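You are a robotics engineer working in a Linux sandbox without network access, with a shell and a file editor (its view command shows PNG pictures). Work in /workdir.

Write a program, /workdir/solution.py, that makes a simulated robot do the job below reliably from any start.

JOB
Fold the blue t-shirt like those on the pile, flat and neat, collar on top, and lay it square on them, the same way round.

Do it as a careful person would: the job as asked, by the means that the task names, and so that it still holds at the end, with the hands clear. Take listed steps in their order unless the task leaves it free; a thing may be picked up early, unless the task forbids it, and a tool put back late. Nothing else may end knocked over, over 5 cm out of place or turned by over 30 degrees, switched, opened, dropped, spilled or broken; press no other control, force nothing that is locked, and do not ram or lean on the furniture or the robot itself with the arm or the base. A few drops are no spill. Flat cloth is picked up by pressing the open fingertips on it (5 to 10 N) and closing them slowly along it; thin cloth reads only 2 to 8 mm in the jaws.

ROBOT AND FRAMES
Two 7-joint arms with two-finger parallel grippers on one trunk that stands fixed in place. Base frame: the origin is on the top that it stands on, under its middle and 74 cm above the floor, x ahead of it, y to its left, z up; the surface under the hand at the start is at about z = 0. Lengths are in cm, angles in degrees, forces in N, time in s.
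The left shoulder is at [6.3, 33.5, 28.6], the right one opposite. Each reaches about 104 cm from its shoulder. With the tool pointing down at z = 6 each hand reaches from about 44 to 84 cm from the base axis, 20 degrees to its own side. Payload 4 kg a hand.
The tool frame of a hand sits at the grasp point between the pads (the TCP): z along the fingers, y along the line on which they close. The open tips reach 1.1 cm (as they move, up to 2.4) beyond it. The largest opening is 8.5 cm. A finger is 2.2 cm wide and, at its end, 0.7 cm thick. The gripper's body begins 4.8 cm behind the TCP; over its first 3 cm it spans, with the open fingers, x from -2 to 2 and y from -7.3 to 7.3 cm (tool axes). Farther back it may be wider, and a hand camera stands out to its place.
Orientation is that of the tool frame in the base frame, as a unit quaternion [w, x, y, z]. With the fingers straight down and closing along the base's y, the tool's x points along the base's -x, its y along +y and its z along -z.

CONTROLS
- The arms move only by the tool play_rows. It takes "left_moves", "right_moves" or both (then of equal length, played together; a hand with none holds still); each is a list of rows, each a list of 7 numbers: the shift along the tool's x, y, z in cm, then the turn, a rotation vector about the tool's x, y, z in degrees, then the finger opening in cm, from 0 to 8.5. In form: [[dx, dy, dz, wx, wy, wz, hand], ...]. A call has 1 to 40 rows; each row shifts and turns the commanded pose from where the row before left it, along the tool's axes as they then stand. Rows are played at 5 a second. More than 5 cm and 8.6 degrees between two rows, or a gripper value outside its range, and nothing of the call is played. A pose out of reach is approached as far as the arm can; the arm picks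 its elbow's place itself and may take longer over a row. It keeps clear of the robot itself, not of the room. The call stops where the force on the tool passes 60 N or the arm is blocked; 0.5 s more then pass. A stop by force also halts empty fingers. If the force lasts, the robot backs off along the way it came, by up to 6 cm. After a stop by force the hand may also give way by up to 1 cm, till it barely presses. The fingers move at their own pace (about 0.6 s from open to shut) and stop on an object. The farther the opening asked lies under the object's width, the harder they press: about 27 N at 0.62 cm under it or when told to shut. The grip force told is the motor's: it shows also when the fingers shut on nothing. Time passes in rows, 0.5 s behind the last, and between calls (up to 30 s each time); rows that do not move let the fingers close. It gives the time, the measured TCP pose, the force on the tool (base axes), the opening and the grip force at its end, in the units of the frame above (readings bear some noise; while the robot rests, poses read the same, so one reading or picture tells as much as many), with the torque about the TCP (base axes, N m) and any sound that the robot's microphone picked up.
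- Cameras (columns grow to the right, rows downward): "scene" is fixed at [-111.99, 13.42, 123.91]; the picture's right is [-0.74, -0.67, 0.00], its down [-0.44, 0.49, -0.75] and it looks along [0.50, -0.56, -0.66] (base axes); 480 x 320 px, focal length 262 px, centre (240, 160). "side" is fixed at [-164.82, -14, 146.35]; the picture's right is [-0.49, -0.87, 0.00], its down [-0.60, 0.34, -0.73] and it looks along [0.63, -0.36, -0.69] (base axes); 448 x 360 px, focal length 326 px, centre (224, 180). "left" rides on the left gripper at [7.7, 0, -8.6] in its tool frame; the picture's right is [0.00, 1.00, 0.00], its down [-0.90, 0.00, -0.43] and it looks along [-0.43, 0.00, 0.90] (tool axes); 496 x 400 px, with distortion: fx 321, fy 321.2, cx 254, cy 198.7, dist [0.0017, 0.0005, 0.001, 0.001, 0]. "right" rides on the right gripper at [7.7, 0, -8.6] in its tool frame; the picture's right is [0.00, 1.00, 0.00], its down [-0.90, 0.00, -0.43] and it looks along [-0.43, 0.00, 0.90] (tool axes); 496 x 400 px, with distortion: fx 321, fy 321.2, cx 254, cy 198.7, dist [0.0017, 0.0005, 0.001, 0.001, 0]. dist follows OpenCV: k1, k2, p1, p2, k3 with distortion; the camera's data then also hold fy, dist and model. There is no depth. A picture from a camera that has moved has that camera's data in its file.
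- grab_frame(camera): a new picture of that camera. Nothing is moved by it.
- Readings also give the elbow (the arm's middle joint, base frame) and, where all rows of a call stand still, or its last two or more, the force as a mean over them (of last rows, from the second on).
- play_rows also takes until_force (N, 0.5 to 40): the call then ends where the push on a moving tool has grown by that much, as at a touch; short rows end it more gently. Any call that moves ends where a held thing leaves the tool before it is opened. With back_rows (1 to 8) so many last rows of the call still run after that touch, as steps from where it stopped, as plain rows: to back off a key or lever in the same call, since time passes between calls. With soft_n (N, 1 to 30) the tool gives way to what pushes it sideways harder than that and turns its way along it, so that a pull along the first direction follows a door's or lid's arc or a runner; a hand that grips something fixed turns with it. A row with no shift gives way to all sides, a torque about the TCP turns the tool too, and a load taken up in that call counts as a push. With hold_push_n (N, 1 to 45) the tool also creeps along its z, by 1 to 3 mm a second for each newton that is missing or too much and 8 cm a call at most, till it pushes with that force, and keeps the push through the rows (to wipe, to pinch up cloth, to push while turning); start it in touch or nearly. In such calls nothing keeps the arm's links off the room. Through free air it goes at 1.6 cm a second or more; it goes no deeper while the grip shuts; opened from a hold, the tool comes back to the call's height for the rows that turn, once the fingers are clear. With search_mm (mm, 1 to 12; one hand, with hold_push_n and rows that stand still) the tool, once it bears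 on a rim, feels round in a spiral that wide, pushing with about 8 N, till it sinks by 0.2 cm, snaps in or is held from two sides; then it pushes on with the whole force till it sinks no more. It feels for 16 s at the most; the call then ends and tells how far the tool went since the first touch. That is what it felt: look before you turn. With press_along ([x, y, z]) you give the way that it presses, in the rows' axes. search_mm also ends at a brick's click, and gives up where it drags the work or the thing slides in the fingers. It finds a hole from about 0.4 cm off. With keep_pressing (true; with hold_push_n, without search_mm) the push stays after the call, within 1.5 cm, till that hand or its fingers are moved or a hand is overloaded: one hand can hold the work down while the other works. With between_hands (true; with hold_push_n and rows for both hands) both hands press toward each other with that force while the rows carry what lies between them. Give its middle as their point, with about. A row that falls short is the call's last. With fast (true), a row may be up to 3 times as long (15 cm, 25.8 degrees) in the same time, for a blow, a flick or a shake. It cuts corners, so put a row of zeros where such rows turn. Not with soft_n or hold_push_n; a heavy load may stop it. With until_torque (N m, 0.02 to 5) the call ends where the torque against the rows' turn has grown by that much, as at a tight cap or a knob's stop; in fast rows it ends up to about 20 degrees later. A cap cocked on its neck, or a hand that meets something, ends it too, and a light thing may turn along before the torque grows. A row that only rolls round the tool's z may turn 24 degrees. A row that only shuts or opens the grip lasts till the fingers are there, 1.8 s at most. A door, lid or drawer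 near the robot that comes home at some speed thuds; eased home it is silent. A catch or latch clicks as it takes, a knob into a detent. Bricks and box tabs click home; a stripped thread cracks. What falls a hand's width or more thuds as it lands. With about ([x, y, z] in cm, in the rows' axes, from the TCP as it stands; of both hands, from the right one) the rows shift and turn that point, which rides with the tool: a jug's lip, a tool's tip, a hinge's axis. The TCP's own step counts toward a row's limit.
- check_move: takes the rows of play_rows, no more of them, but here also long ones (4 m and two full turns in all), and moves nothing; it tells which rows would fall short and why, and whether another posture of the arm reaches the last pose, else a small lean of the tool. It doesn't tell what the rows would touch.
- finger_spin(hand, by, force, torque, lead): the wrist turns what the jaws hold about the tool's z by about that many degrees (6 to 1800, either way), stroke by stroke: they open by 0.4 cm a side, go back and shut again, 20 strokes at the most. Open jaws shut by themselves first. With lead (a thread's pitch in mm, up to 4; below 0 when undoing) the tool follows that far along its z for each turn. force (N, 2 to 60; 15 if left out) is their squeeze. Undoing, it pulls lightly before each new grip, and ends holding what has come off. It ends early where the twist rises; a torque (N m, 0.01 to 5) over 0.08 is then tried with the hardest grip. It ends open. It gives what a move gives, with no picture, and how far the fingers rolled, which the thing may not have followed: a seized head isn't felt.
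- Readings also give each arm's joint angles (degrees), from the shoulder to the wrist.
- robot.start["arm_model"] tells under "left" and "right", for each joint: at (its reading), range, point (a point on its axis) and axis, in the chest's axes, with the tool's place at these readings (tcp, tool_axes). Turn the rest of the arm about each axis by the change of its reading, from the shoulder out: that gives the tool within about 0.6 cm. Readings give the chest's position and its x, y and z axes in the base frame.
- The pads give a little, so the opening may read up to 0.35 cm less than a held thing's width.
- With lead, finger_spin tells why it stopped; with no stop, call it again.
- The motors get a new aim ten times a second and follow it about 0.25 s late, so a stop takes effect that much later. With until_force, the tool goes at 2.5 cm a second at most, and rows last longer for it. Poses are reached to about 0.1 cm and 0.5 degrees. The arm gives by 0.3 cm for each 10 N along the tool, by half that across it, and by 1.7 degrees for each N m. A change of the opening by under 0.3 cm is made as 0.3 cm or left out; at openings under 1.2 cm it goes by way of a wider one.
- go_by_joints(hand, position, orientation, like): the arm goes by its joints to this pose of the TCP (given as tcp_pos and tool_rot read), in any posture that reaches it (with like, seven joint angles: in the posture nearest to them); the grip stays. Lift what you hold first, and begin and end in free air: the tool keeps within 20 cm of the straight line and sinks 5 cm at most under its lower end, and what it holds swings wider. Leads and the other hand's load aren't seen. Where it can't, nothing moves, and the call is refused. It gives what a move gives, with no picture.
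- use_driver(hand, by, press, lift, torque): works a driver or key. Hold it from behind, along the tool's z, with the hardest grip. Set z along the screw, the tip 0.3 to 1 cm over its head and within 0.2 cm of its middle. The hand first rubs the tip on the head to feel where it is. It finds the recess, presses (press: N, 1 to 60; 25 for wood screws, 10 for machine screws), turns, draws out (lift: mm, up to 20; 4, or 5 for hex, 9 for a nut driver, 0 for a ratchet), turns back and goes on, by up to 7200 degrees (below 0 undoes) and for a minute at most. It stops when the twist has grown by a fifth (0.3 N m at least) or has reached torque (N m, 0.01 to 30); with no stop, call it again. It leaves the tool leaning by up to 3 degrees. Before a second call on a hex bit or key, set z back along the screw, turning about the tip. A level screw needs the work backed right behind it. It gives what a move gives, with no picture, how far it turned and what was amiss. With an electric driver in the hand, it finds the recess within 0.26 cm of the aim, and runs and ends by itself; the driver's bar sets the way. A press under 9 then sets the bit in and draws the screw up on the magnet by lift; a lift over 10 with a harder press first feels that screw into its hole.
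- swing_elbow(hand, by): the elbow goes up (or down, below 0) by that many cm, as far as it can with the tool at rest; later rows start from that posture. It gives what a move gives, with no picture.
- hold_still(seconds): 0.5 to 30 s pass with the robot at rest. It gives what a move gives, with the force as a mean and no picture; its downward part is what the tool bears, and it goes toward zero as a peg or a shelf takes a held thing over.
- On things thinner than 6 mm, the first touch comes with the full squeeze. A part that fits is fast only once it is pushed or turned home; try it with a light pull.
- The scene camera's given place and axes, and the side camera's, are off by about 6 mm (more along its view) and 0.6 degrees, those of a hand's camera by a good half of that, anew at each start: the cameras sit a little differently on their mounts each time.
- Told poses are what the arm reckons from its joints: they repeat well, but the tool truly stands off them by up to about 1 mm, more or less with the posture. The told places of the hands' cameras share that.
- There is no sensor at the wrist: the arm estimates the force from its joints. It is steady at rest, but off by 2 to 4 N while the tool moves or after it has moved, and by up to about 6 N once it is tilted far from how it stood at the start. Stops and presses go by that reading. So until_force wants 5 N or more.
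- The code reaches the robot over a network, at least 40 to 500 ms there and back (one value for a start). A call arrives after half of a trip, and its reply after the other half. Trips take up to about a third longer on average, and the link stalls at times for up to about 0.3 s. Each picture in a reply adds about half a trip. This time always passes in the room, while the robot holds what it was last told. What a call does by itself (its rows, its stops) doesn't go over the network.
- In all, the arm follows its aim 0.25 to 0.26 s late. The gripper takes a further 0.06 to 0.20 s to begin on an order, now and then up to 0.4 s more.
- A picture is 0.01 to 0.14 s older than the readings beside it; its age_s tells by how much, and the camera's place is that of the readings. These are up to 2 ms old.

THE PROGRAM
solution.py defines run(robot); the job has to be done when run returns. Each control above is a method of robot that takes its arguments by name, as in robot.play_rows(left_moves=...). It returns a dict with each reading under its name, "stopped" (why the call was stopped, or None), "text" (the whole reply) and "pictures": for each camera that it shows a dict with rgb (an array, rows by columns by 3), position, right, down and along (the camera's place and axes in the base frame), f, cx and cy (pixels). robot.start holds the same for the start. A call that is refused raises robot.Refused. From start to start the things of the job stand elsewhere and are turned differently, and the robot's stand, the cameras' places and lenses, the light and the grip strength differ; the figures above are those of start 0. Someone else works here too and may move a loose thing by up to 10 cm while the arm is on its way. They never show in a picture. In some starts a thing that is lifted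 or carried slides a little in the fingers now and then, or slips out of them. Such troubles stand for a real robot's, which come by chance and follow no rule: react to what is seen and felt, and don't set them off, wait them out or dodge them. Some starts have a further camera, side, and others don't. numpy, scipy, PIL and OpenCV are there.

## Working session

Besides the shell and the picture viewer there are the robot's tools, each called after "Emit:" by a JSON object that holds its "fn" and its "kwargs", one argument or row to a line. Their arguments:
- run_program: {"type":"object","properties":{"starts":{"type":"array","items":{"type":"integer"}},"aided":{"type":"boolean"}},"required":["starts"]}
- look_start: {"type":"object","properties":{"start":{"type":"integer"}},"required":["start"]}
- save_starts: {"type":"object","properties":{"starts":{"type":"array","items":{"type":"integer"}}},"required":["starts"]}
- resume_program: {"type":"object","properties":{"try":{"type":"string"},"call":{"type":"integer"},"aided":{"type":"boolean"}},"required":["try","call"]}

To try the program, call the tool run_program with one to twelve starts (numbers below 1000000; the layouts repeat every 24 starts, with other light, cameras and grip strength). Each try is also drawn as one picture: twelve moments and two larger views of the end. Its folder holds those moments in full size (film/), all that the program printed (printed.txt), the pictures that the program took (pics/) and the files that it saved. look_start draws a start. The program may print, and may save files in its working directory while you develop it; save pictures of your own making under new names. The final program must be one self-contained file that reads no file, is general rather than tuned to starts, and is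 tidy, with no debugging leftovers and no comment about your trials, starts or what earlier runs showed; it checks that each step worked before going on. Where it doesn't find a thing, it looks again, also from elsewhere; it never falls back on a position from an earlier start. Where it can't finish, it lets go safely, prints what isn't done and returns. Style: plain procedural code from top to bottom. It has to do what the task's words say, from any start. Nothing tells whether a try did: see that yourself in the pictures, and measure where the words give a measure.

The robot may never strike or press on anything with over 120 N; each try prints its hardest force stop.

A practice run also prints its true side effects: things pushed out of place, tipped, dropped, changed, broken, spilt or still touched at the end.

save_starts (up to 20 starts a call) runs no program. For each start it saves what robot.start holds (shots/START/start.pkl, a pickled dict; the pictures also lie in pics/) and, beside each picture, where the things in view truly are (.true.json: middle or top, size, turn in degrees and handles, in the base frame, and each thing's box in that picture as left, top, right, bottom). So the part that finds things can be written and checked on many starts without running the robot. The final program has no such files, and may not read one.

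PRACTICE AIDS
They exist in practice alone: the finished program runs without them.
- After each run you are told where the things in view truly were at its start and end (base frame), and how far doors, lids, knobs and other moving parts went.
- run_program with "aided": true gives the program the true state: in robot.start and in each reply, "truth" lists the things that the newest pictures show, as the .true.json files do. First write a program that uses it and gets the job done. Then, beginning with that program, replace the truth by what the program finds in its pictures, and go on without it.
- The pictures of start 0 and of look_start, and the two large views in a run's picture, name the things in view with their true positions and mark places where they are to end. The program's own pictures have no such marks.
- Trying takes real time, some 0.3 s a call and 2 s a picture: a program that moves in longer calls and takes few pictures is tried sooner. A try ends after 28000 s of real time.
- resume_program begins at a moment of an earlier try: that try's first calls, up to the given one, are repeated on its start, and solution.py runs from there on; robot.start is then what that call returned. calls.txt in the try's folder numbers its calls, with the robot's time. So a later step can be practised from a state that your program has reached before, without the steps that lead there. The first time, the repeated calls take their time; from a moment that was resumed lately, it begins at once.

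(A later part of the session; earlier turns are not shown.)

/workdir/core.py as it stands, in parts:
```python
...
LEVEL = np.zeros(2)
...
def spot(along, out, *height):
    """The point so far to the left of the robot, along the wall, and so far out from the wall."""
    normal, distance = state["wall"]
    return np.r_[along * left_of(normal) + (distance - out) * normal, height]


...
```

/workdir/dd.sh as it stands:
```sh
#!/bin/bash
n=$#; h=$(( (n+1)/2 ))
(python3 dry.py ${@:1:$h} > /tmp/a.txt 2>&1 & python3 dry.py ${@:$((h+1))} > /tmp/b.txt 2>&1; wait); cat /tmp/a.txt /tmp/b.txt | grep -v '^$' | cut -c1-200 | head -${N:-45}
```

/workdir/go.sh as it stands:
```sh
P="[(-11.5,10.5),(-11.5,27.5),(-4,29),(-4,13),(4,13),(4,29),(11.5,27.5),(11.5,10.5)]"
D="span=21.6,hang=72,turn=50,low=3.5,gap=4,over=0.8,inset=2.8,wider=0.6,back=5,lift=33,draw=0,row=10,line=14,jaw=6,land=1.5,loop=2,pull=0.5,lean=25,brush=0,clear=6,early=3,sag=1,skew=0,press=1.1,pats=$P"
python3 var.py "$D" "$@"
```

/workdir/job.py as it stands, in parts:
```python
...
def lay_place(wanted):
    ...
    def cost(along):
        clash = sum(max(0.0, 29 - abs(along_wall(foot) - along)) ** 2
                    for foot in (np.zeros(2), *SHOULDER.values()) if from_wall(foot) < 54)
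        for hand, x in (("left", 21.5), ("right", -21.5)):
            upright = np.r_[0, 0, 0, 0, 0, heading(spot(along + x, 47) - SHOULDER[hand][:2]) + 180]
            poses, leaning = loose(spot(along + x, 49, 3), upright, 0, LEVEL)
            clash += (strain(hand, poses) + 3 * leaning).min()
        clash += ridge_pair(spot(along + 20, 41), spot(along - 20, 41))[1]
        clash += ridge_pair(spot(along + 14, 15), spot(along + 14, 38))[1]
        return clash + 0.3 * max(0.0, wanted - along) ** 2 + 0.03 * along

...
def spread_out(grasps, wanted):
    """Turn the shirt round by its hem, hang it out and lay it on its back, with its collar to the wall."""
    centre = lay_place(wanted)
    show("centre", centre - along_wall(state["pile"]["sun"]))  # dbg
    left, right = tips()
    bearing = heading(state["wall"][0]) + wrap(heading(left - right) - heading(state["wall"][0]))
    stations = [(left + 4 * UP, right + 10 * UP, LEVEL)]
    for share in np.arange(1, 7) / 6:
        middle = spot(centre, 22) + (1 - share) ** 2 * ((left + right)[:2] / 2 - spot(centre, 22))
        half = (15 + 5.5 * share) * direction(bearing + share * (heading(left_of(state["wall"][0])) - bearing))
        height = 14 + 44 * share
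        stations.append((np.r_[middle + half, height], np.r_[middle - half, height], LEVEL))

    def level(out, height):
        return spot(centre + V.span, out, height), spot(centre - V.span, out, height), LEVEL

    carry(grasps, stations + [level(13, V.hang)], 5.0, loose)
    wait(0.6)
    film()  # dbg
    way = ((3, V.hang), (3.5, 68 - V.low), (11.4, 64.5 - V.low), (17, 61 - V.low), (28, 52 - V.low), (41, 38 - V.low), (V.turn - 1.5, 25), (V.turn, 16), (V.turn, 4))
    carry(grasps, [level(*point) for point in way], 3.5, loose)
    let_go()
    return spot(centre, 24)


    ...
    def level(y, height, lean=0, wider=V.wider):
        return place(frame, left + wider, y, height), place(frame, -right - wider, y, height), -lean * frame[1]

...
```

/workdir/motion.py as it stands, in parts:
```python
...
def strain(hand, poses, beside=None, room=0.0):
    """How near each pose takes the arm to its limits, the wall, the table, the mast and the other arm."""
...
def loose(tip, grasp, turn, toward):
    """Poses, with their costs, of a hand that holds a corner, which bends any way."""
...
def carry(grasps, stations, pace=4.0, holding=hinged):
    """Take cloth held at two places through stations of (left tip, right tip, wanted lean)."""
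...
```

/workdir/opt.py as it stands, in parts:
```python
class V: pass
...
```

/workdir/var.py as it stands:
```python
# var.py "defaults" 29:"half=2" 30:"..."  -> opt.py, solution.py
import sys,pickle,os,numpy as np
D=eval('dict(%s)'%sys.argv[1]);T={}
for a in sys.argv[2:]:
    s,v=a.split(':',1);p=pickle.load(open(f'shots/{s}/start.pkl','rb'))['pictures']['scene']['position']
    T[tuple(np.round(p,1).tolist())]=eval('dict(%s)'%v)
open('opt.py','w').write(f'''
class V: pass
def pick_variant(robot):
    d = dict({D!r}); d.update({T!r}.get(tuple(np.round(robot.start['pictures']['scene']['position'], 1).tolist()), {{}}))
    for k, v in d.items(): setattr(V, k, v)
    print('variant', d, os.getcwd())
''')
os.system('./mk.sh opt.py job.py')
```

```bash
cd /workdir; for s in 0 12 13 14 16 19; do echo == $s; grep variant runs/029_start$s/log.txt | cut -c170-300; awk '/\* shirt/{f=1} f' runs/029_start$s/log.txt | grep -v "^      J" | sed -n '2,14p' | cut -c1-190; done
```

```text
== 0
w': 10, 'line': 14, 'jaw': 5.5, 'land': 1.5, 'loop': 3, 'pull': 0.5, 'lean': 45, 'brush': 0, 'clear': 6, 'early': 3} /workdir/runs/
[760s t=117.2] play  l:[57.5, 20.8, 11.3] [-6, -6, 226] Fz-0.7 o5.53 r:[57.5, 40.1, 11.4] [-7, -7, 225] Fz-0.8 o5.53
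[761s t=118.1] swing left  l:[57.5, 20.8, 11.4] [-6, -6, 226] Fz-0.7 o5.53 r:[57.5, 40.1, 11.4] [-7, -7, 225] Fz-0.7 o5.53 left hand out of reach, approached as far as the arm can: row 1
[763s t=119.7] swing right  l:[57.5, 20.8, 11.3] [-6, -6, 226] Fz-0.6 o5.53 r:[57.5, 40.1, 11.4] [-6, -7, 225] Fz-0.4 o5.53 right hand out of reach, approached as far as the arm can: row 1
[795s t=122.5] play  l:[57.4, 20.9, 3.0] [-6, -7, 225] Fz7.9 o1.21 r:[57.4, 40.3, 2.9] [-6, -6, 226] Fz11.9 o0.92
[820s t=123.7] wait  l:[57.5, 20.9, 2.9] [-6, -6, 225] Fz7.5 o0.76 r:[57.4, 40.3, 2.9] [-6, -6, 226] Fz12.2 o0.59
[974s t=131.5] play  l:[13.0, 42.5, 45.6] [41, -52, 223] Fz-0.5 o0.65 r:[10.1, 62.2, 47.1] [-2, -11, 228] Fz-1.8 o0.56
   own [[11.7, 38.1, 36.2], [9.1, 37.2, 4.8], [16.4, 47.9, 4.2], [13.5, 51.7, 27.1]] neck [7.7, 35.6, 34.5] open 0.08 top 47.0
   own [[11.8, 38.2, 36.3], [9.9, 37.1, 4.8], [16.4, 47.9, 4.2], [12.9, 51.7, 27.0]] neck [7.9, 35.5, 34.5] open 0.08 top 47.0
[1162s t=139.7] play  l:[27.2, 43.4, 7.7] [17, -27, 226] Fz1.3 o0.65 r:[24.8, 62.9, 8.1] [-10, -3, 229] Fz0.7 o0.56
[1201s t=142.1] play  l:[28.8, 42.9, 17.6] [16, -27, 226] Fz-0.1 o3.04 r:[24.5, 62.5, 18.0] [-10, -3, 229] Fz-0.8 o3.04
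[1208s t=144.6] play  l:[64.5, 19.9, 38.2] [0, 0, 136] Fz0.8 o8.51 r:[24.5, 62.5, 18.1] [-11, -3, 229] Fz-0.3 o3.04
[1210s t=147.1] play  l:[64.5, 20.0, 38.2] [0, 0, 136] Fz0.6 o8.51 r:[13.6, 53.6, 45.8] [10, 11, 225] Fz-0.6 o8.48
   cam 10
== 12
w': 10, 'line': 14, 'jaw': 5.5, 'land': 0, 'loop': 2, 'pull': 0.5, 'lean': 45, 'brush': 0, 'clear': 6, 'early': 3} /workdir/runs/02
[863s t=117.4] play  l:[57.1, 21.7, 11.3] [-13, -13, 223] Fz-1.0 o5.52 r:[57.6, 39.8, 11.2] [-6, -6, 223] Fz-0.4 o5.52
[865s t=118.9] swing right  l:[57.1, 21.7, 11.3] [-13, -13, 223] Fz-1.0 o5.52 r:[57.5, 39.7, 11.2] [-6, -6, 223] Fz-0.1 o5.52 right hand out of reach, approached as far as the arm can: row 1
[904s t=121.9] play  l:[57.1, 21.7, 3.0] [-13, -12, 223] Fz9.3 o0.68 r:[57.7, 39.8, 3.0] [-6, -6, 224] Fz13.4 o0.8
[924s t=123.0] wait  l:[57.1, 21.7, 3.0] [-13, -12, 223] Fz8.9 o0.68 r:[57.7, 39.8, 3.0] [-6, -6, 224] Fz12.4 o0.8
[1055s t=130.6] play  l:[14.7, 42.0, 45.4] [27, -55, 217] Fz-2.8 o0.6 r:[12.5, 60.2, 46.8] [-2, -11, 226] Fz-0.7 o0.76
   own [[17.6, 36.5, 30.5], [9.2, 33.1, 9.2], [18.8, 47.7, 4.5], [15.9, 47.1, 26.4]] neck [9.1, 33.9, 32.7] open 0.08 top 46.8
   own [[17.7, 36.5, 30.6], [8.6, 33.0, 9.3], [18.8, 47.7, 4.5], [15.9, 47.2, 26.4]] neck [9.4, 34.0, 32.6] open 0.08 top 46.8
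[1190s t=137.9] play  l:[27.7, 42.3, 8.0] [5, -29, 223] Fz2.4 o0.52 r:[26.1, 60.4, 8.1] [-10, -2, 228] Fz3.2 o0.72
[1230s t=141.1] play  l:[28.9, 41.4, 17.9] [5, -29, 223] Fz-1.3 o3.0 r:[25.7, 59.9, 18.0] [-10, -2, 228] Fz-0.6 o3.04
[1232s t=143.4] play  l:[65.0, 19.7, 38.3] [0, 0, 133] Fz-0.3 o8.48 r:[25.7, 59.9, 18.0] [-10, -2, 228] Fz-0.7 o3.04
[1233s t=145.1] play  l:[65.0, 19.8, 38.3] [0, 0, 133] Fz-0.5 o8.48 r:[14.5, 52.2, 45.8] [11, 10, 225] Fz0.2 o8.52
   cam 10
   * end ('F', [15.1, 30.5], 2.1)
== 13
w': 10, 'line': 14, 'jaw': 5.5, 'land': 3, 'loop': 4, 'pull': 0.5, 'lean': 45, 'brush': 0, 'clear': 6, 'early': 3} /workdir/runs/02
[792s t=118.9] play  l:[58.6, 21.8, 11.2] [-13, -13, 225] Fz1.2 o5.53 r:[58.5, 40.0, 11.4] [-7, -6, 225] Fz0.9 o5.53
[848s t=122.7] play  l:[58.2, 21.8, 3.2] [-12, -13, 225] Fz12.0 o0.44 r:[58.4, 40.1, 2.9] [-6, -6, 225] Fz9.5 o0.68
[865s t=123.9] wait  l:[58.2, 21.8, 3.2] [-12, -13, 225] Fz11.9 o0.44 r:[58.4, 40.1, 2.9] [-6, -6, 225] Fz9.4 o0.68
[989s t=131.5] play  l:[10.9, 36.0, 45.0] [26, -55, 216] Fz-1.5 o0.44 r:[8.8, 54.2, 46.8] [-2, -11, 226] Fz0.8 o0.68
   own [[15.9, 33.2, 30.9], [11.1, 28.8, 4.1], [17.5, 41.1, 4.1], [12.2, 44.3, 27.2]] neck [4.9, 30.0, 32.6] open 0.09 top 46.8
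   own [[15.9, 33.2, 30.9], [11.1, 28.8, 4.1], [17.5, 41.1, 4.1], [11.6, 44.3, 27.1]] neck [4.9, 30.0, 32.6] open 0.09 top 46.8
[1131s t=139.1] play  l:[26.9, 36.2, 7.6] [8, -34, 221] Fz1.2 o0.4 r:[25.7, 54.7, 8.1] [-6, -6, 226] Fz3.8 o0.65
[1172s t=142.4] play  l:[28.3, 35.3, 17.6] [8, -34, 221] Fz-0.1 o3.0 r:[25.6, 54.2, 18.0] [-7, -6, 226] Fz1.5 o3.04
[1174s t=144.7] play  l:[64.0, 20.0, 38.3] [0, 0, 131] Fz1.2 o8.51 r:[25.6, 54.2, 18.0] [-7, -6, 226] Fz1.6 o3.04
[1176s t=146.5] play  l:[64.0, 20.0, 38.3] [0, 0, 131] Fz0.4 o8.51 r:[13.8, 46.4, 45.9] [11, 10, 225] Fz1.7 o8.47
   cam 10
   * end ('F', [13.9, 24.6], 1.1)
   own [[17.7, 33.9, 4.1], [11.1, 28.8, 4.1], [17.5, 41.1, 4.0], [11.0, 43.7, 4.9]] neck [14.1, 28.4, 6.6] open 0.26 top 9.9
== 14
: 10, 'line': 14, 'jaw': 5.5, 'land': 1.5, 'loop': 3, 'pull': 0.5, 'lean': 45, 'brush': 3.5, 'clear': 6, 'early': 3} /workdir/runs/
[819s t=116.3] play  l:[57.6, 18.7, 11.4] [0, 0, 226] Fz-0.1 o5.52 r:[57.6, 39.7, 11.4] [-7, -7, 225] Fz0.6 o5.52
[850s t=119.2] play  l:[57.4, 18.9, 2.8] [0, 0, 225] Fz7.7 o0.6 r:[57.3, 39.3, 2.9] [-6, -6, 225] Fz12.6 o0.77
[871s t=120.3] wait  l:[57.4, 18.9, 2.8] [0, 0, 225] Fz8.1 o0.6 r:[57.3, 39.3, 2.9] [-6, -6, 225] Fz10.8 o0.65
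[1005s t=128.0] play  l:[13.2, 39.5, 45.4] [47, -46, 226] Fz-1.8 o0.43 r:[11.0, 60.0, 47.1] [-2, -11, 226] Fz0.1 o0.65
   own [[12.3, 36.1, 31.9], [10.7, 34.0, 10.5], [17.0, 44.6, 4.4], [14.3, 44.0, 26.9]] neck [10.2, 30.7, 32.8] open 0.08 top 47.1
   own [[12.5, 36.2, 31.9], [11.1, 33.9, 10.4], [17.0, 44.6, 4.4], [14.3, 44.0, 26.9]] neck [10.4, 30.7, 32.8] open 0.08 top 47.1
[1150s t=135.6] play  l:[27.7, 39.9, 7.7] [26, -25, 226] Fz0.3 o0.43 r:[26.0, 60.5, 8.0] [-10, -2, 226] Fz2.2 o0.65
[1194s t=138.8] play  l:[31.2, 39.9, 17.6] [26, -25, 226] Fz0.4 o3.05 r:[29.3, 60.5, 18.0] [-11, -2, 226] Fz0.2 o3.05
[1197s t=141.6] play  l:[64.3, 20.0, 38.4] [0, 0, 136] Fz-0.9 o8.52 r:[29.3, 60.5, 18.0] [-11, -2, 226] Fz0.4 o3.05
[1199s t=144.1] play  l:[64.3, 20.0, 38.4] [0, 0, 136] Fz-0.9 o8.52 r:[14.2, 51.2, 45.8] [11, 10, 225] Fz1.2 o8.52
   cam 10
   * end ('F', [14.4, 29.3], 0.7)
   own [[14.3, 36.7, 4.1], [7.1, 34.3, 4.5], [17.0, 44.5, 4.0], [12.0, 43.6, 4.4]] neck [14.5, 30.8, 4.1] open 0.29 top 9.2
== 16
w': 10, 'line': 14, 'jaw': 5.5, 'land': 1.5, 'loop': 3, 'pull': 0.5, 'lean': 20, 'brush': 0, 'clear': 6, 'early': 3} /workdir/runs/
[883s t=124.3] play  l:[59.4, 14.1, 11.4] [0, 0, 227] Fz-1.8 o5.52 r:[58.5, 37.6, 11.2] [-6, -6, 226] Fz-0.9 o5.48
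[929s t=127.7] play  l:[59.1, 14.1, 2.8] [1, 0, 227] Fz6.1 o0.52 r:[58.5, 37.9, 2.9] [-6, -6, 227] Fz6.1 o0.72
[954s t=128.9] wait  l:[59.1, 14.1, 2.8] [0, 0, 227] Fz6.1 o0.52 r:[58.5, 37.9, 2.9] [-6, -6, 227] Fz6.3 o0.72
[1100s t=136.8] play  l:[12.4, 31.7, 45.3] [42, -42, 225] Fz-2.3 o0.48 r:[11.0, 54.8, 47.3] [-2, -11, 225] Fz-1.4 o0.68
   own [[9.2, 32.6, 36.0], [10.6, 32.7, 6.5], [17.7, 36.2, 4.1], [14.6, 38.5, 27.2]] neck [9.2, 24.4, 33.1] open 0.09 top 46.9
   own [[9.2, 32.6, 36.0], [10.5, 32.6, 6.5], [17.7, 36.2, 4.1], [14.8, 38.4, 27.2]] neck [8.9, 24.5, 33.0] open 0.08 top 46.9
[1254s t=145.5] play  l:[26.9, 31.4, 7.8] [17, -17, 225] Fz-0.2 o0.48 r:[25.9, 55.4, 7.9] [-6, -6, 225] Fz0.8 o0.64
[1289s t=148.2] play  l:[28.1, 31.4, 17.8] [17, -17, 225] Fz-0.9 o3.0 r:[25.8, 54.9, 17.9] [-6, -6, 225] Fz-1.5 o3.04
[1291s t=150.8] play  l:[63.7, 20.1, 38.3] [0, 0, 135] Fz0.0 o8.52 r:[25.8, 54.9, 17.9] [-6, -6, 225] Fz-1.7 o3.04
[1293s t=152.6] play  l:[63.6, 20.1, 38.3] [0, 0, 135] Fz-0.8 o8.52 r:[13.7, 44.5, 45.8] [10, 11, 225] Fz-1.4 o8.48
   cam 10
   * end ('F', [13.6, 22.8], 0.0)
   own [[18.2, 31.4, 5.0], [9.6, 32.3, 4.5], [17.7, 36.0, 4.0], [13.0, 36.8, 5.5]] neck [13.5, 24.4, 4.1] open 0.3 top 7.8
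== 19
w': 10, 'line': 14, 'jaw': 5.5, 'land': 0, 'loop': 1, 'pull': 0.5, 'lean': 45, 'brush': 0, 'clear': 6, 'early': 3} /workdir/runs/02
[942s t=125.8] play  l:[59.7, 17.4, 11.4] [0, 0, 225] Fz-0.6 o5.47 r:[59.3, 39.6, 11.2] [-6, -6, 225] Fz-0.7 o5.47
[943s t=126.7] swing left  l:[59.7, 17.4, 11.4] [0, 0, 225] Fz-0.7 o5.47 r:[59.3, 39.6, 11.2] [-6, -6, 225] Fz-0.7 o5.47 left hand out of reach, approached as far as the arm can: row 1
[1000s t=130.4] play  l:[59.5, 17.7, 2.8] [0, 0, 225] Fz8.5 o0.64 r:[59.4, 40.2, 2.9] [-6, -6, 226] Fz9.6 o0.6
[1028s t=131.6] wait  l:[59.5, 17.7, 2.8] [0, 0, 225] Fz8.4 o0.64 r:[59.4, 40.2, 2.9] [-6, -6, 226] Fz9.6 o0.6
[1168s t=139.6] play  l:[15.0, 35.1, 45.6] [43, -41, 227] Fz-0.6 o0.44 r:[11.9, 57.8, 46.8] [-2, -11, 226] Fz-1.1 o0.48
   own [[12.8, 30.7, 35.5], [13.3, 33.0, 8.1], [18.4, 37.9, 4.2], [15.6, 41.9, 26.4]] neck [11.7, 26.3, 34.4] open 0.09 top 46.0
   own [[13.0, 30.7, 35.5], [13.7, 33.0, 8.1], [18.4, 37.9, 4.2], [15.6, 41.9, 26.4]] neck [12.2, 26.2, 34.5] open 0.09 top 46.0
[1288s t=147.6] play  l:[27.8, 36.0, 7.7] [22, -21, 227] Fz-0.6 o0.44 r:[25.6, 58.6, 7.9] [-10, -3, 227] Fz1.5 o0.48
[1313s t=150.2] play  l:[29.3, 36.0, 17.7] [22, -21, 227] Fz-1.3 o3.04 r:[25.3, 58.2, 17.9] [-10, -3, 227] Fz-1.2 o2.99
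[1315s t=152.8] play  l:[64.7, 20.0, 38.3] [0, 0, 137] Fz-0.5 o8.51 r:[25.3, 58.2, 17.8] [-11, -3, 227] Fz-0.2 o2.99
[1317s t=154.5] play  l:[64.6, 20.0, 38.3] [0, 0, 137] Fz-0.8 o8.51 r:[14.2, 48.0, 45.9] [11, 10, 224] Fz-0.8 o8.51
   cam 10
   * end ('F', [14.7, 26.3], 2.1)
```

```bash
cd /workdir; python3 - <<'E'
s=open('job.py').read()
s=s.replace('''            poses, leaning = loose(spot(along + x, 49, 3), upright, 0, LEVEL)
            clash += (strain(hand, poses) + 3 * leaning).min()
''','''            for out, height, weight in ((49, 3, 3.0), (3, 72, 0.0), (11, 61, 0.0)):
                poses, leaning = loose(spot(along + x, out, height), upright, 0, LEVEL)
                clash += (strain(hand, poses) + weight * leaning).min()
''')
s=s.replace('''        middle = spot(centre, 22) + (1 - share) ** 2 * ((left + right)[:2] / 2 - spot(centre, 22))
''','''        middle = spot(centre - 2.5, 22) + (1 - share) ** 2 * ((left + right)[:2] / 2 - spot(centre - 2.5, 22))
''')
s=s.replace('''    def level(out, height):
        return spot(centre + V.span, out, height), spot(centre - V.span, out, height), LEVEL

    carry(grasps, stations + [level(13, V.hang)], 5.0, loose)''','''    def level(out, height, along=centre):
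        return spot(along + V.span, out, height), spot(along - V.span, out, height), LEVEL

    carry(grasps, stations + [level(13, V.hang, centre - 2.5)], 5.0, loose)''')
open('job.py','w').write(s)
E
bash go.sh; N=70 ./dd.sh 0 2 3 8 15 17 6 13 11 12 16 18
```

```text
===== 0 B
* shift 14.0 * wait 15 * centre 46.0 
 sim t 159 postures 3 cpu 12
===== 2 B
* shift 19.0 * wait 15 * centre 50.0 
 sim t 153 postures 1 cpu 11
===== 3 A
* shift 12.0 * wait 30 * centre 57.0 
   !! push_pile>go {'rwall': 0.9} 
   !! push_pile {'rwall': 0.9} 
 sim t 189 postures 4 cpu 11
===== 8 A
* shift 12.0 * wait 45 * centre 57.0 
   !! push_pile>go {'rwall': 0.9} 
   !! push_pile {'rwall': 0.9} 
 sim t 183 postures 3 cpu 11
===== 15 A
* shift 12.0 * wait 30 * centre 57.0 
   !! spread_out>carry {'rmiss': 0.3} 
   !! push_pile>go {'rwall': 0.9} 
   !! push_pile {'rwall': 0.9} 
 sim t 180 postures 2 cpu 11
===== 17 A
* shift 12.0 * wait 30 * centre 56.0 
   !! push_pile>go {'rwall': 0.9} 
   !! push_pile {'rwall': 0.9} 
 sim t 191 postures 4 cpu 12
===== 6 B
* shift 14.0 * wait 15 * centre 46.0 
 sim t 151 postures 2 cpu 12
===== 13 B
* shift 13.0 * wait 30 * centre 45.0 
 sim t 148 postures 1 cpu 11
===== 11 B
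* shift 13.0 * wait 30 * centre 46.0 
 sim t 161 postures 2 cpu 11
===== 12 B
* shift 14.0 * wait 30 * centre 45.0 
 sim t 150 postures 2 cpu 11
===== 16 B
* shift 13.0 * wait 30 * centre 46.0 
 sim t 159 postures 1 cpu 11
===== 18 B
* shift 13.0 * wait 30 * centre 44.0 
   !! fold_hem_under>take_fold>pinch {'rq3': 4.1} 
   !! fold_hem_under>carry {'rq3': 4.0} 
 sim t 159 postures 3 cpu 11
```

```bash
cd /workdir; bash go.sh 2:"skew=2" 6:"skew=3.5" 11:"sag=0,loop=3" 12:"skew=2,sag=2.5" 13:"skew=2,land=3" 14:"skew=2,loop=3" 18:"skew=2,pull=-0.5" 19:"skew=2,lift=32,back=6" 15:"skew=2"; cp job.py job_031.py
```

```text
(no output)
```

Emit:
{"fn": "run_program", "kwargs": {
  "starts": [0,2,6,11,12,13,14,16,18,19,3,15],
  "aided": true
}}

```text
start 0: the program ran to its end; ended at 171 s after 75 calls; force stops 0; side effects: none; picture: runs/031_start0/film.png
truly, at the start (base frame, cm): blue t-shirt middle [32.8, -20.2, 3.3], its own corners (two of the hem, then the upper outer ends) [[40.0, -40.8, 0.2], [12.1, -16.6, 0.2], [34.7, -7.3, 0.1], [42.3, -17.0, 0.1]], the middle of its top edge [35.7, -17.9, 7.3], 25% lying open; folded blue t-shirt middle [53.4, -58.2, 2.9], turned -44.0 degrees; folded blue t-shirt middle [54.3, -56.6, 0.9], turned -46.0 degrees
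truly, at the end (base frame, cm): blue t-shirt middle [51.2, -60.7, 5.1], its own corners (two of the hem, then the upper outer ends) [[53.1, -44.7, 4.1], [61.1, -54.6, 4.1], [53.4, -53.7, 4.0], [57.0, -58.5, 5.0]], the middle of its top edge [62.7, -47.8, 4.1], 29% lying open; folded blue t-shirt middle [52.6, -58.4, 2.9], turned -43.0 degrees; folded blue t-shirt middle [53.3, -56.8, 0.9], turned -44.0 degrees

start 2: the program ran to its end; ended at 184 s after 79 calls; force stops 0; side effects: none; picture: runs/031_start2/film.png
truly, at the start (base frame, cm): blue t-shirt middle [38.8, -23.8, 3.3], its own corners (two of the hem, then the upper outer ends) [[45.1, -44.6, 0.2], [18.3, -19.2, 0.2], [41.3, -11.0, 0.1], [48.4, -21.0, 0.1]], the middle of its top edge [41.8, -21.6, 7.3], 25% lying open; folded blue t-shirt middle [55.9, -61.8, 2.9], turned -46.0 degrees; folded blue t-shirt middle [56.9, -60.5, 0.9], turned -49.0 degrees
truly, at the end (base frame, cm): blue t-shirt middle [52.3, -64.7, 5.3], its own corners (two of the hem, then the upper outer ends) [[58.6, -56.2, 4.9], [58.8, -59.0, 4.7], [54.1, -57.5, 4.0], [56.9, -58.7, 5.7]], the middle of its top edge [66.6, -52.4, 4.1], 29% lying open; folded blue t-shirt middle [55.2, -62.9, 2.9], turned -48.0 degrees; folded blue t-shirt middle [56.5, -62.0, 0.9], turned -50.0 degrees

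start 6: the program ran to its end; ended at 174 s after 77 calls; force stops 0; side effects: none; picture: runs/031_start6/film.png
truly, at the start (base frame, cm): blue t-shirt middle [34.7, -17.3, 3.3], its own corners (two of the hem, then the upper outer ends) [[42.3, -37.7, 0.2], [13.9, -14.2, 0.2], [36.3, -4.4, 0.1], [44.1, -13.9, 0.1]], the middle of its top edge [37.5, -14.9, 7.3], 25% lying open; folded blue t-shirt middle [53.4, -58.2, 2.9], turned -44.0 degrees; folded blue t-shirt middle [54.3, -56.6, 0.9], turned -46.0 degrees
truly, at the end (base frame, cm): blue t-shirt middle [51.8, -61.0, 4.9], its own corners (two of the hem, then the upper outer ends) [[57.6, -47.3, 5.1], [63.2, -53.7, 4.1], [52.8, -55.0, 4.0], [57.2, -59.2, 5.4]], the middle of its top edge [63.8, -47.7, 4.1], 30% lying open; folded blue t-shirt middle [53.0, -58.5, 2.9], turned -44.0 degrees; folded blue t-shirt middle [53.8, -57.1, 0.9], turned -45.0 degrees

start 11: the program ran to its end; ended at 178 s after 80 calls; force stops 0; side effects: none; picture: runs/031_start11/film.png
truly, at the start (base frame, cm): blue t-shirt middle [33.5, -23.7, 3.3], its own corners (two of the hem, then the upper outer ends) [[37.1, -45.1, 0.2], [13.7, -16.6, 0.2], [37.5, -11.3, 0.1], [43.4, -22.1, 0.1]], the middle of its top edge [36.7, -21.8, 7.3], 25% lying open; folded blue t-shirt middle [57.2, -54.5, 2.9], turned -43.0 degrees; folded blue t-shirt middle [57.9, -52.9, 0.9], turned -45.0 degrees
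truly, at the end (base frame, cm): blue t-shirt middle [55.0, -57.3, 5.2], its own corners (two of the hem, then the upper outer ends) [[60.7, -45.3, 4.1], [59.4, -51.6, 4.5], [54.7, -49.7, 4.0], [60.8, -55.5, 4.7]], the middle of its top edge [68.7, -43.4, 4.1], 28% lying open; folded blue t-shirt middle [56.6, -55.4, 2.9], turned -43.0 degrees; folded blue t-shirt middle [57.3, -53.8, 0.9], turned -44.0 degrees

start 12: the program ran to its end; ended at 175 s after 75 calls; force stops 0; side effects: none; picture: runs/031_start12/film.png
truly, at the start (base frame, cm): blue t-shirt middle [32.8, -20.7, 3.3], its own corners (two of the hem, then the upper outer ends) [[39.4, -41.4, 0.2], [12.3, -16.4, 0.2], [35.1, -7.8, 0.1], [42.4, -17.7, 0.1]], the middle of its top edge [35.8, -18.4, 7.3], 25% lying open; folded blue t-shirt middle [53.4, -58.2, 2.9], turned -44.0 degrees; folded blue t-shirt middle [54.3, -56.6, 0.9], turned -46.0 degrees
truly, at the end (base frame, cm): blue t-shirt middle [51.9, -60.6, 5.1], its own corners (two of the hem, then the upper outer ends) [[58.0, -45.5, 4.1], [61.9, -52.8, 4.1], [54.7, -53.0, 4.0], [56.6, -60.7, 5.3]], the middle of its top edge [64.1, -48.4, 4.1], 28% lying open; folded blue t-shirt middle [53.1, -58.8, 2.9], turned -44.0 degrees; folded blue t-shirt middle [53.9, -57.3, 0.9], turned -45.0 degrees

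start 13: the program ran to its end; ended at 180 s after 75 calls; force stops 0; side effects: none; picture: runs/031_start13/film.png
truly, at the start (base frame, cm): blue t-shirt middle [33.7, -20.2, 3.3], its own corners (two of the hem, then the upper outer ends) [[38.4, -41.5, 0.2], [13.6, -14.1, 0.2], [37.1, -7.6, 0.1], [43.5, -18.2, 0.1]], the middle of its top edge [36.9, -18.2, 7.3], 25% lying open; folded blue t-shirt middle [57.5, -53.9, 2.9], turned -45.0 degrees; folded blue t-shirt middle [58.5, -52.5, 0.9], turned -48.0 degrees
truly, at the end (base frame, cm): blue t-shirt middle [55.1, -55.7, 5.0], its own corners (two of the hem, then the upper outer ends) [[60.5, -44.1, 4.7], [66.5, -51.4, 4.4], [56.8, -49.7, 4.1], [61.3, -53.7, 5.4]], the middle of its top edge [67.7, -41.8, 4.1], 30% lying open; folded blue t-shirt middle [56.6, -54.2, 2.9], turned -44.0 degrees; folded blue t-shirt middle [57.8, -52.9, 0.9], turned -46.0 degrees

start 14: the program ran to its end; ended at 186 s after 78 calls; force stops 0; side effects: none; picture: runs/031_start14/film.png
truly, at the start (base frame, cm): blue t-shirt middle [33.4, -23.3, 3.3], its own corners (two of the hem, then the upper outer ends) [[38.6, -44.4, 0.2], [13.1, -17.7, 0.2], [36.5, -10.6, 0.1], [43.1, -20.9, 0.1]], the middle of its top edge [36.5, -21.2, 7.3], 25% lying open; folded blue t-shirt middle [54.2, -57.0, 2.9], turned -46.0 degrees; folded blue t-shirt middle [55.2, -55.6, 0.9], turned -48.0 degrees
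truly, at the end (base frame, cm): blue t-shirt middle [52.8, -59.4, 4.9], its own corners (two of the hem, then the upper outer ends) [[58.7, -47.1, 4.9], [63.2, -54.3, 4.3], [53.8, -52.3, 4.0], [60.9, -57.9, 5.6]], the middle of its top edge [66.4, -46.2, 4.1], 30% lying open; folded blue t-shirt middle [53.6, -57.3, 2.9], turned -46.0 degrees; folded blue t-shirt middle [54.8, -55.9, 0.9], turned -47.0 degrees

start 16: the program ran to its end; ended at 199 s after 79 calls; force stops 0; side effects: none; picture: runs/031_start16/film.png
truly, at the start (base frame, cm): blue t-shirt middle [33.8, -20.1, 3.3], its own corners (two of the hem, then the upper outer ends) [[37.7, -41.5, 0.2], [14.0, -13.2, 0.2], [37.8, -7.6, 0.1], [43.7, -18.4, 0.1]], the middle of its top edge [37.1, -18.2, 7.3], 25% lying open; folded blue t-shirt middle [59.1, -51.7, 2.9], turned -47.0 degrees; folded blue t-shirt middle [60.2, -50.5, 0.9], turned -49.0 degrees
truly, at the end (base frame, cm): blue t-shirt middle [57.5, -53.8, 5.1], its own corners (two of the hem, then the upper outer ends) [[62.9, -41.6, 4.1], [66.4, -47.3, 4.3], [58.6, -46.3, 4.0], [63.3, -51.9, 5.1]], the middle of its top edge [70.9, -41.0, 4.1], 29% lying open; folded blue t-shirt middle [58.4, -52.8, 2.9], turned -46.0 degrees; folded blue t-shirt middle [59.9, -51.6, 0.9], turned -48.0 degrees

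start 18: the program ran to its end; ended at 28 s after 17 calls; force stops 0; side effects: works tee is still touched; pressed on wally- with the arm or base; picture: runs/031_start18/film.png
truly, at the start (base frame, cm): blue t-shirt middle [33.8, -20.2, 3.3], its own corners (two of the hem, then the upper outer ends) [[39.6, -41.2, 0.2], [13.4, -15.1, 0.2], [36.6, -7.5, 0.1], [43.5, -17.6, 0.1]], the middle of its top edge [36.9, -18.1, 7.3], 25% lying open; folded blue t-shirt middle [54.4, -56.6, 2.9], turned -45.0 degrees; folded blue t-shirt middle [55.3, -55.1, 0.9], turned -48.0 degrees
truly, at the end (base frame, cm): blue t-shirt middle [33.6, -18.6, 4.4], its own corners (two of the hem, then the upper outer ends) [[38.3, -23.9, 22.4], [13.4, -15.3, 0.2], [36.5, -7.2, 0.1], [43.5, -17.7, 0.1]], the middle of its top edge [37.4, -16.3, 6.0], 16% lying open; folded blue t-shirt middle [54.4, -56.6, 2.9], turned -45.0 degrees; folded blue t-shirt middle [55.3, -55.1, 0.9], turned -48.0 degrees
EXC Trouble('a move was stopped: stopped in row 3 (left hand): the arm was blocked (upper arm on something outside); the commanded pose is now the measure

start 19: the program ran to its end; ended at 181 s after 78 calls; force stops 0; side effects: none; picture: runs/031_start19/film.png
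truly, at the start (base frame, cm): blue t-shirt middle [31.8, -23.2, 3.3], its own corners (two of the hem, then the upper outer ends) [[37.6, -44.2, 0.2], [11.5, -18.0, 0.2], [34.7, -10.5, 0.1], [41.6, -20.6, 0.1]], the middle of its top edge [34.9, -21.1, 7.3], 25% lying open; folded blue t-shirt middle [56.0, -54.7, 2.9], turned -45.0 degrees; folded blue t-shirt middle [56.9, -53.3, 0.9], turned -48.0 degrees
truly, at the end (base frame, cm): blue t-shirt middle [55.7, -55.9, 5.1], its own corners (two of the hem, then the upper outer ends) [[60.2, -44.2, 4.9], [67.0, -50.7, 4.4], [57.5, -49.8, 4.0], [59.6, -53.6, 6.1]], the middle of its top edge [67.6, -42.7, 4.1], 30% lying open; folded blue t-shirt middle [56.0, -55.5, 2.9], turned -45.0 degrees; folded blue t-shirt middle [57.0, -54.1, 0.9], turned -46.0 degrees

start 3: the program ran to its end; ended at 216 s after 86 calls; force stops 0; side effects: none; picture: runs/031_start3/film.png
truly, at the start (base frame, cm): blue t-shirt middle [30.5, -18.6, 3.3], its own corners (two of the hem, then the upper outer ends) [[19.4, -37.3, 0.2], [20.0, -0.4, 0.2], [41.6, -11.8, 0.1], [39.1, -23.8, 0.1]], the middle of its top edge [34.2, -19.4, 7.3], 25% lying open; folded blue t-shirt middle [16.7, -58.9, 2.9], turned -89.0 degrees; folded blue t-shirt middle [18.4, -58.4, 0.9], turned -91.0 degrees
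truly, at the end (base frame, cm): blue t-shirt middle [13.8, -58.8, 5.0], its own corners (two of the hem, then the upper outer ends) [[26.8, -55.4, 4.1], [26.1, -62.7, 4.1], [19.2, -54.9, 4.0], [18.7, -59.1, 5.6]], the middle of its top edge [32.6, -57.6, 4.1], 30% lying open; folded blue t-shirt middle [15.9, -58.6, 2.9], turned -88.0 degrees; folded blue t-shirt middle [17.4, -58.2, 0.9], turned -89.0 degrees

start 15: the program ran to its end; ended at 207 s after 85 calls; force stops 0; side effects: none; picture: runs/031_start15/film.png
truly, at the start (base frame, cm): blue t-shirt middle [30.3, -16.8, 3.3], its own corners (two of the hem, then the upper outer ends) [[21.8, -36.8, 0.2], [17.6, -0.1, 0.2], [40.5, -8.6, 0.1], [39.5, -20.9, 0.1]], the middle of its top edge [34.1, -17.0, 7.3], 25% lying open; folded blue t-shirt middle [23.4, -59.0, 2.9], turned -88.0 degrees; folded blue t-shirt middle [25.0, -58.3, 0.9], turned -90.0 degrees
truly, at the end (base frame, cm): blue t-shirt middle [18.9, -58.6, 5.1], its own corners (two of the hem, then the upper outer ends) [[32.8, -55.5, 4.1], [29.4, -57.3, 4.1], [23.8, -53.8, 4.0], [24.0, -62.5, 4.9]], the middle of its top edge [37.2, -59.2, 4.1], 29% lying open; folded blue t-shirt middle [22.3, -58.3, 2.9], turned -89.0 degrees; folded blue t-shirt middle [23.6, -58.4, 0.9], turned -90.0 degrees
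```

```bash
cd /workdir; K=3.0 python3 res.py 031 6 shirt:0 end:0 end:1; for s in 0 2 3 6 11 12 13 14 15 16 19; do echo -n "$s: "; grep -E "\* (open|shirt|pile \()" runs/031_start$s/log.txt | tr -d "(),'F[]*" | tr -s ' \n' ' '; grep -E "own" runs/031_start$s/log.txt | grep -o "top .*" | tail -3 | tr '\n' ' '; grep wait runs/031_start$s/log.txt | grep -v '\*' | tail -2 | grep -o " o[-0-9.]*" | tr -d '\n'; echo; done; tail -22 runs/031_start18/log.txt | cut -c1-220
```

```text
0:  open 43.9 2.8 -0.1 18.82 18.92 78.4 43.5 pile 14.6 32.0 4.1 shirt 44.2 3.8 1.2 35.94 0.6 0.9 top 46.9 top 10.4 top 9.0  o0.72 o0.72 o0.72 o0.68
2:  open 53.9 3.3 2.6 16.13 20.64 82.9 44.4 pile 20.3 31.7 0.3 shirt 53.4 4.6 1.7 35.65 0.9 0.3 top 46.9 top 9.7 top 8.5  o0.45 o0.25 o0.72 o0.85
3:  open 57.6 5.1 0.3 20.38 20.42 58.1 64.3 pile 14.1 10.7 3.5 shirt 57.6 7.1 1.1 35.73 0.0 -0.9 top 47.2 top 8.6 top 7.9  o0.61 o0.64 o0.72 o0.75
6:  open 44.2 2.4 -2.1 19.85 18.42 79.3 44.6 pile 14.8 31.7 2.2 shirt 45.6 3.3 -0.1 34.05 -0.0 -0.2 top 47.4 top 10.5 top 8.6  o0.81 o0.36 o0.73 o0.64
11:  open 47.4 6.1 -0.7 18.38 19.95 78.0 45.2 pile 15.4 26.1 3.8 shirt 47.6 7.6 -1.1 35.86 1.3 -0.9 top 46.7 top 9.6 top 9.0  o0.35 o0.66 o0.53 o0.66
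12:  open 45.7 2.7 -0.0 20.5 20.0 79.4 43.5 pile 15.0 30.6 2.5 shirt 45.3 3.7 -0.8 35.11 0.4 0.6 top 46.7 top 9.7 top 8.4  o0.4 o0.32 o0.76 o0.76
13:  open 47.4 4.8 1.3 18.95 19.71 77.9 44.2 pile 14.3 24.9 2.4 shirt 46.5 6.2 0.8 35.73 1.4 -0.8 top 46.4 top 8.5 top 7.8  o0.4 o0.25 o0.76 o0.84
14:  open 47.5 4.3 -1.0 21.2 19.89 77.7 44.8 pile 15.1 29.1 0.0 shirt 46.3 5.5 -1.6 35.79 0.5 -0.5 top 46.5 top 8.4 top 7.8  o0.36 o0.41 o0.67 o0.77
15:  open 56.8 4.9 -0.0 21.2 20.36 58.5 63.3 pile 12.7 10.6 1.2 shirt 55.6 6.7 -1.1 34.65 1.3 -0.4 top 46.8 top 10.0 top 9.1  o0.31 o0.31 o0.62 o0.66
16:  open 46.7 5.2 0.5 20.47 20.1 78.4 44.3 pile 13.7 22.9 0.1 shirt 46.5 6.5 -0.0 36.49 1.6 0.2 top 46.4 top 9.9 top 9.0  o0.28 o0.48 o0.64 o0.76
19:  open 45.2 6.6 -2.7 19.95 17.85 77.9 44.5 pile 14.6 26.0 1.3 shirt 44.6 8.3 -1.8 35.19 1.3 -0.3 top 46.5 top 8.7 top 7.9  o0.39 o0.23 o0.64 o0.6
   * wait 45
[61s t=25.9] play  l:[36.5, 30.7, 16.2] [15, -22, -15] Fz-2.6 o0.36 r:[-2.9, 44.6, 43.2] [5, -19, 105] Fz-0.7 o0.0
      J [60, 35, 3, 93, -3, 26, 140] dE0 c0 [-3, 30, 31, 50, -1, 90, -47] dE5 c0 lerr1 w23
[90s t=27.5] play stopped in row 3 (left hand): the arm was blocked (upper arm on something outside); the commanded pose is now the measured one l:[40.0, 28.5, 18.6] [15, -46, -20] Fz-28.8 o0.32 r:[-2.9, 44.4, 43.1] [5, 
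      J [19, 35, -39, 118, 1, -10, 156] dE12 c0 [-2, 30, 31, 50, -1, 90, -47] dE5 c0 lerr4 w4
Traceback (most recent call last):
  File "solution.py", line 787, in g
    try: f(robot)
         ~^^^^^^^
  File "solution.py", line 1227, in run
    near = fold_hem_under(spread_out(take_hem(cams), along_wall(place(work, 0, 20)) + 40))
                                     ~~~~~~~~^^^^^^
  File "solution.py", line 1012, in take_hem
    travel(plan({"left": [(moved(state["pose"]["left"], [0, 0, 4])[None], 0.0)] + waits}))
    ~~~~~~^^^^^^^^^^^^^^^^^^^^^^^^^^^^^^^^^^^^^^^^^^^^^^^^^^^^^^^^^^^^^^^^^^^^^^^^^^^^^^^^
  File "solution.py", line 641, in travel
    play({hand: poses[:count] for hand, poses in steps.items()}, grips)
    ~~~~^^^^^^^^^^^^^^^^^^^^^^^^^^^^^^^^^^^^^^^^^^^^^^^^^^^^^^^^^^^^^^^
  File "solution.py", line 631, in play
    raise Trouble("a move was stopped: %s" % reply["stopped"])
<run_path>.Trouble: a move was stopped: stopped in row 3 (left hand): the arm was blocked (upper arm on something outside); the commanded pose is now the measured one
```

View /workdir/v/a.png

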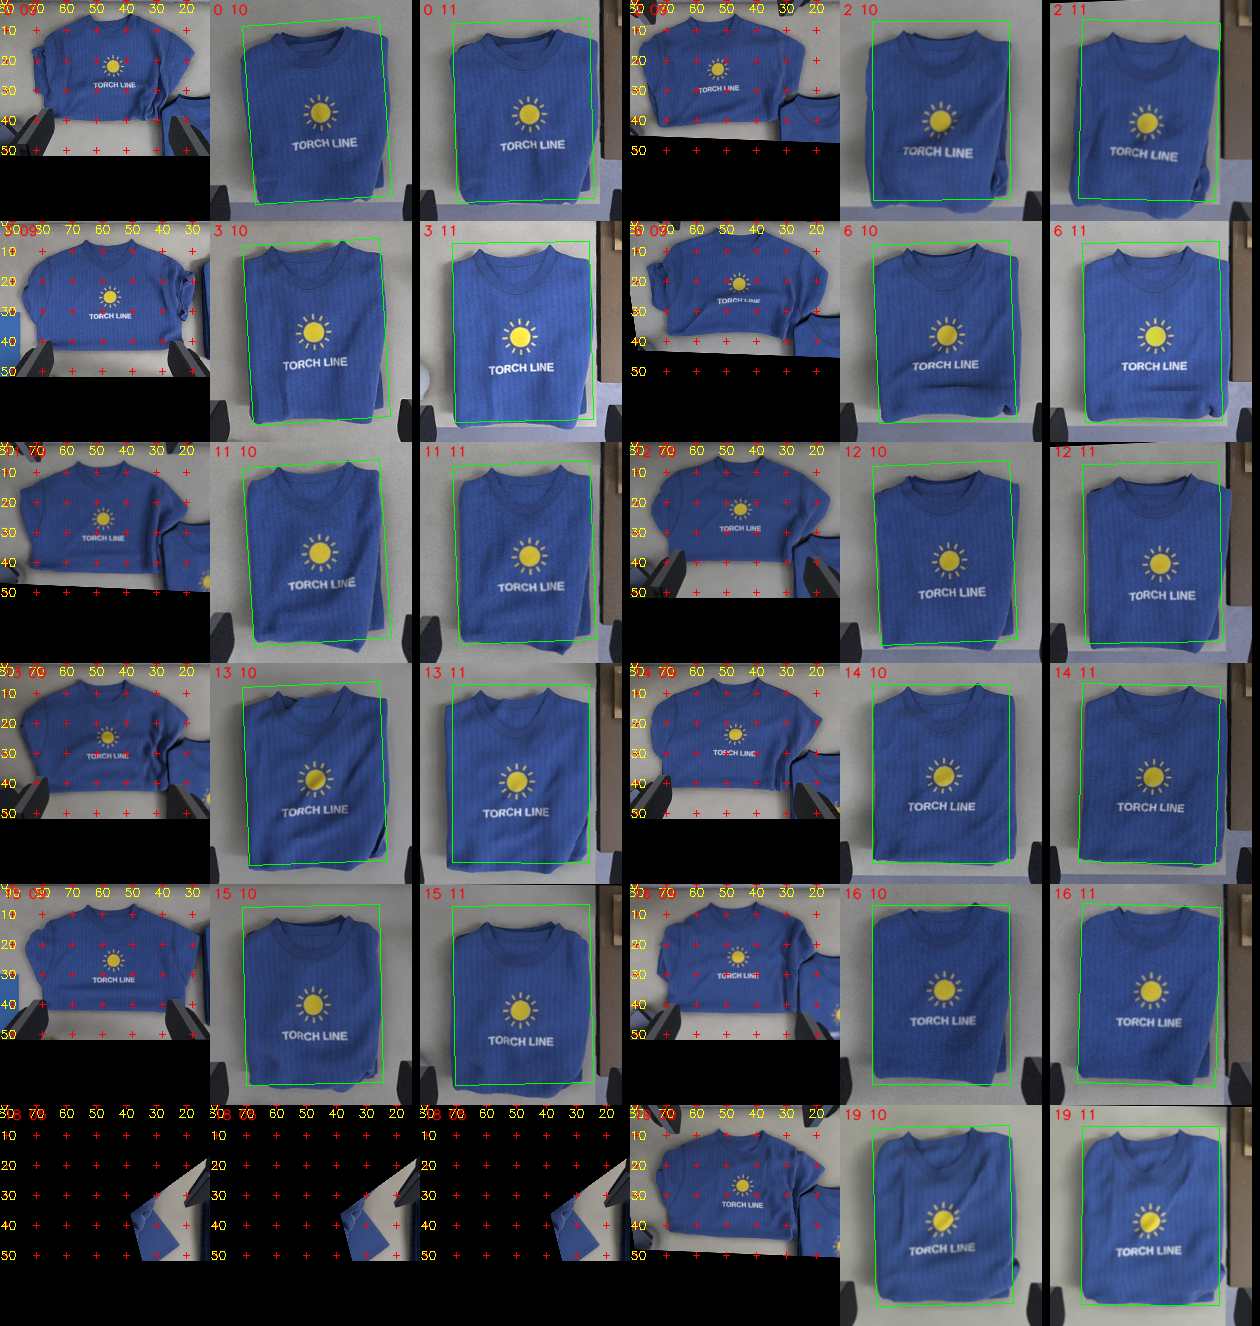

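```bash
cd /workdir
tail -42 runs/031_start18/log.txt | head -26 | cut -c1-200; grep -h -A1 "^   plan" runs/031_start*/log.txt | grep plan | cut -c1-170 | head -30; cat runs/031_start*/log.txt | grep -o " w[0-9]*" | sort -k1.3n | uniq -c | head -8
```

```text
      J [48, 34, 0, 44, -20, 101, 84] dE1 c0 [-14, 47, 24, 86, -22, 51, -45] dE7 c0 rerr4 w48
[13s t=11.5] play  l:[43.6, 29.9, 41.2] [-14, -14, 45] Fz-1.7 o8.53 r:[-0.0, 47.6, 14.4] [0, 0, 90] Fz-0.7 o0.0
      J [48, 34, 0, 43, -20, 101, 84] dE1 c0 [-13, 40, 26, 83, -19, 61, -48] dE6 c0 rerr0 w49
   * pile {'frame': ('F', [0.1, 28.4], -0.0), 'sun': [-0.1, 47.5], 'width': 27.58, 'length': 35.53} 3.84
   true pile [0.1, 45.9, 2.9] 0.0
   * shift 13.44 0.0
[14s t=13.2] play  l:[43.6, 29.9, 41.2] [-14, -14, 45] Fz-1.6 o8.53 r:[-2.9, 44.6, 43.2] [5, -19, 105] Fz-1.1 o0.0
      J [48, 34, 0, 43, -20, 101, 84] dE1 c0 [-2, 30, 31, 50, -1, 90, -47] dE5 c0 rerr1 w50
[16s t=14.8] play  l:[42.8, 38.4, 43.2] [-5, -19, 75] Fz-1.6 o8.53 r:[-2.9, 44.6, 43.2] [5, -19, 105] Fz-0.8 o0.0
      J [67, 29, 18, 48, -24, 91, 49] dE2 c0 [-3, 30, 31, 50, -1, 90, -47] dE5 c0 lerr11 w19
   cam 4
   * corners [[[41.2, 61.3], 1.23], [[21.0, 46.2], 0.45], [[57.6, 46.2], 0.55]]
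[19s t=18.9] play  l:[28.5, 44.7, 15.8] [5, -11, -30] Fz0.1 o8.53 r:[-2.9, 44.6, 43.2] [5, -19, 105] Fz-0.6 o0.0
      J [67, 60, 2, 36, -2, 72, 144] dE0 c1 [-2, 30, 31, 50, -1, 90, -47] dE5 c0 lerr1 w25
   cam 5
   * corner [-0.7, 1.2]
[36s t=22.5] play  l:[27.0, 45.5, 2.9] [20, -11, -30] Fz1.4 o0.36 r:[-2.9, 44.6, 43.2] [5, -19, 105] Fz-0.8 o0.0
      J [78, 67, 13, 48, 6, 48, 132] dE2 c0 [-2, 30, 31, 50, -1, 90, -47] dE5 c0 lerr1 w32
[43s t=23.6] wait  l:[27.0, 45.5, 2.9] [20, -11, -30] Fz1.5 o0.36 r:[-2.9, 44.6, 43.2] [5, -19, 105] Fz-0.7 o0.0
      J [78, 67, 13, 48, 6, 48, 132] dE2 c0 [-2, 30, 31, 50, -1, 90, -47] dE5 c0
   * wait 45
[61s t=25.9] play  l:[36.5, 30.7, 16.2] [15, -22, -15] Fz-2.6 o0.36 r:[-2.9, 44.6, 43.2] [5, -19, 105] Fz-0.7 o0.0
      J [60, 35, 3, 93, -3, 26, 140] dE0 c0 [-3, 30, 31, 50, -1, 90, -47] dE5 c0 lerr1 w23
[90s t=27.5] play stopped in row 3 (left hand): the arm was blocked (upper arm on something outside); the commanded pose is now the measured one l:[40.0, 28.5, 18.6] [15, -46, -20] Fz-28.8 o0.32 r:[-2
      J [19, 35, -39, 118, 1, -10, 156] dE12 c0 [-2, 30, 31, 50, -1, 90, -47] dE5 c0 lerr4 w4
Traceback (most recent call last):
```

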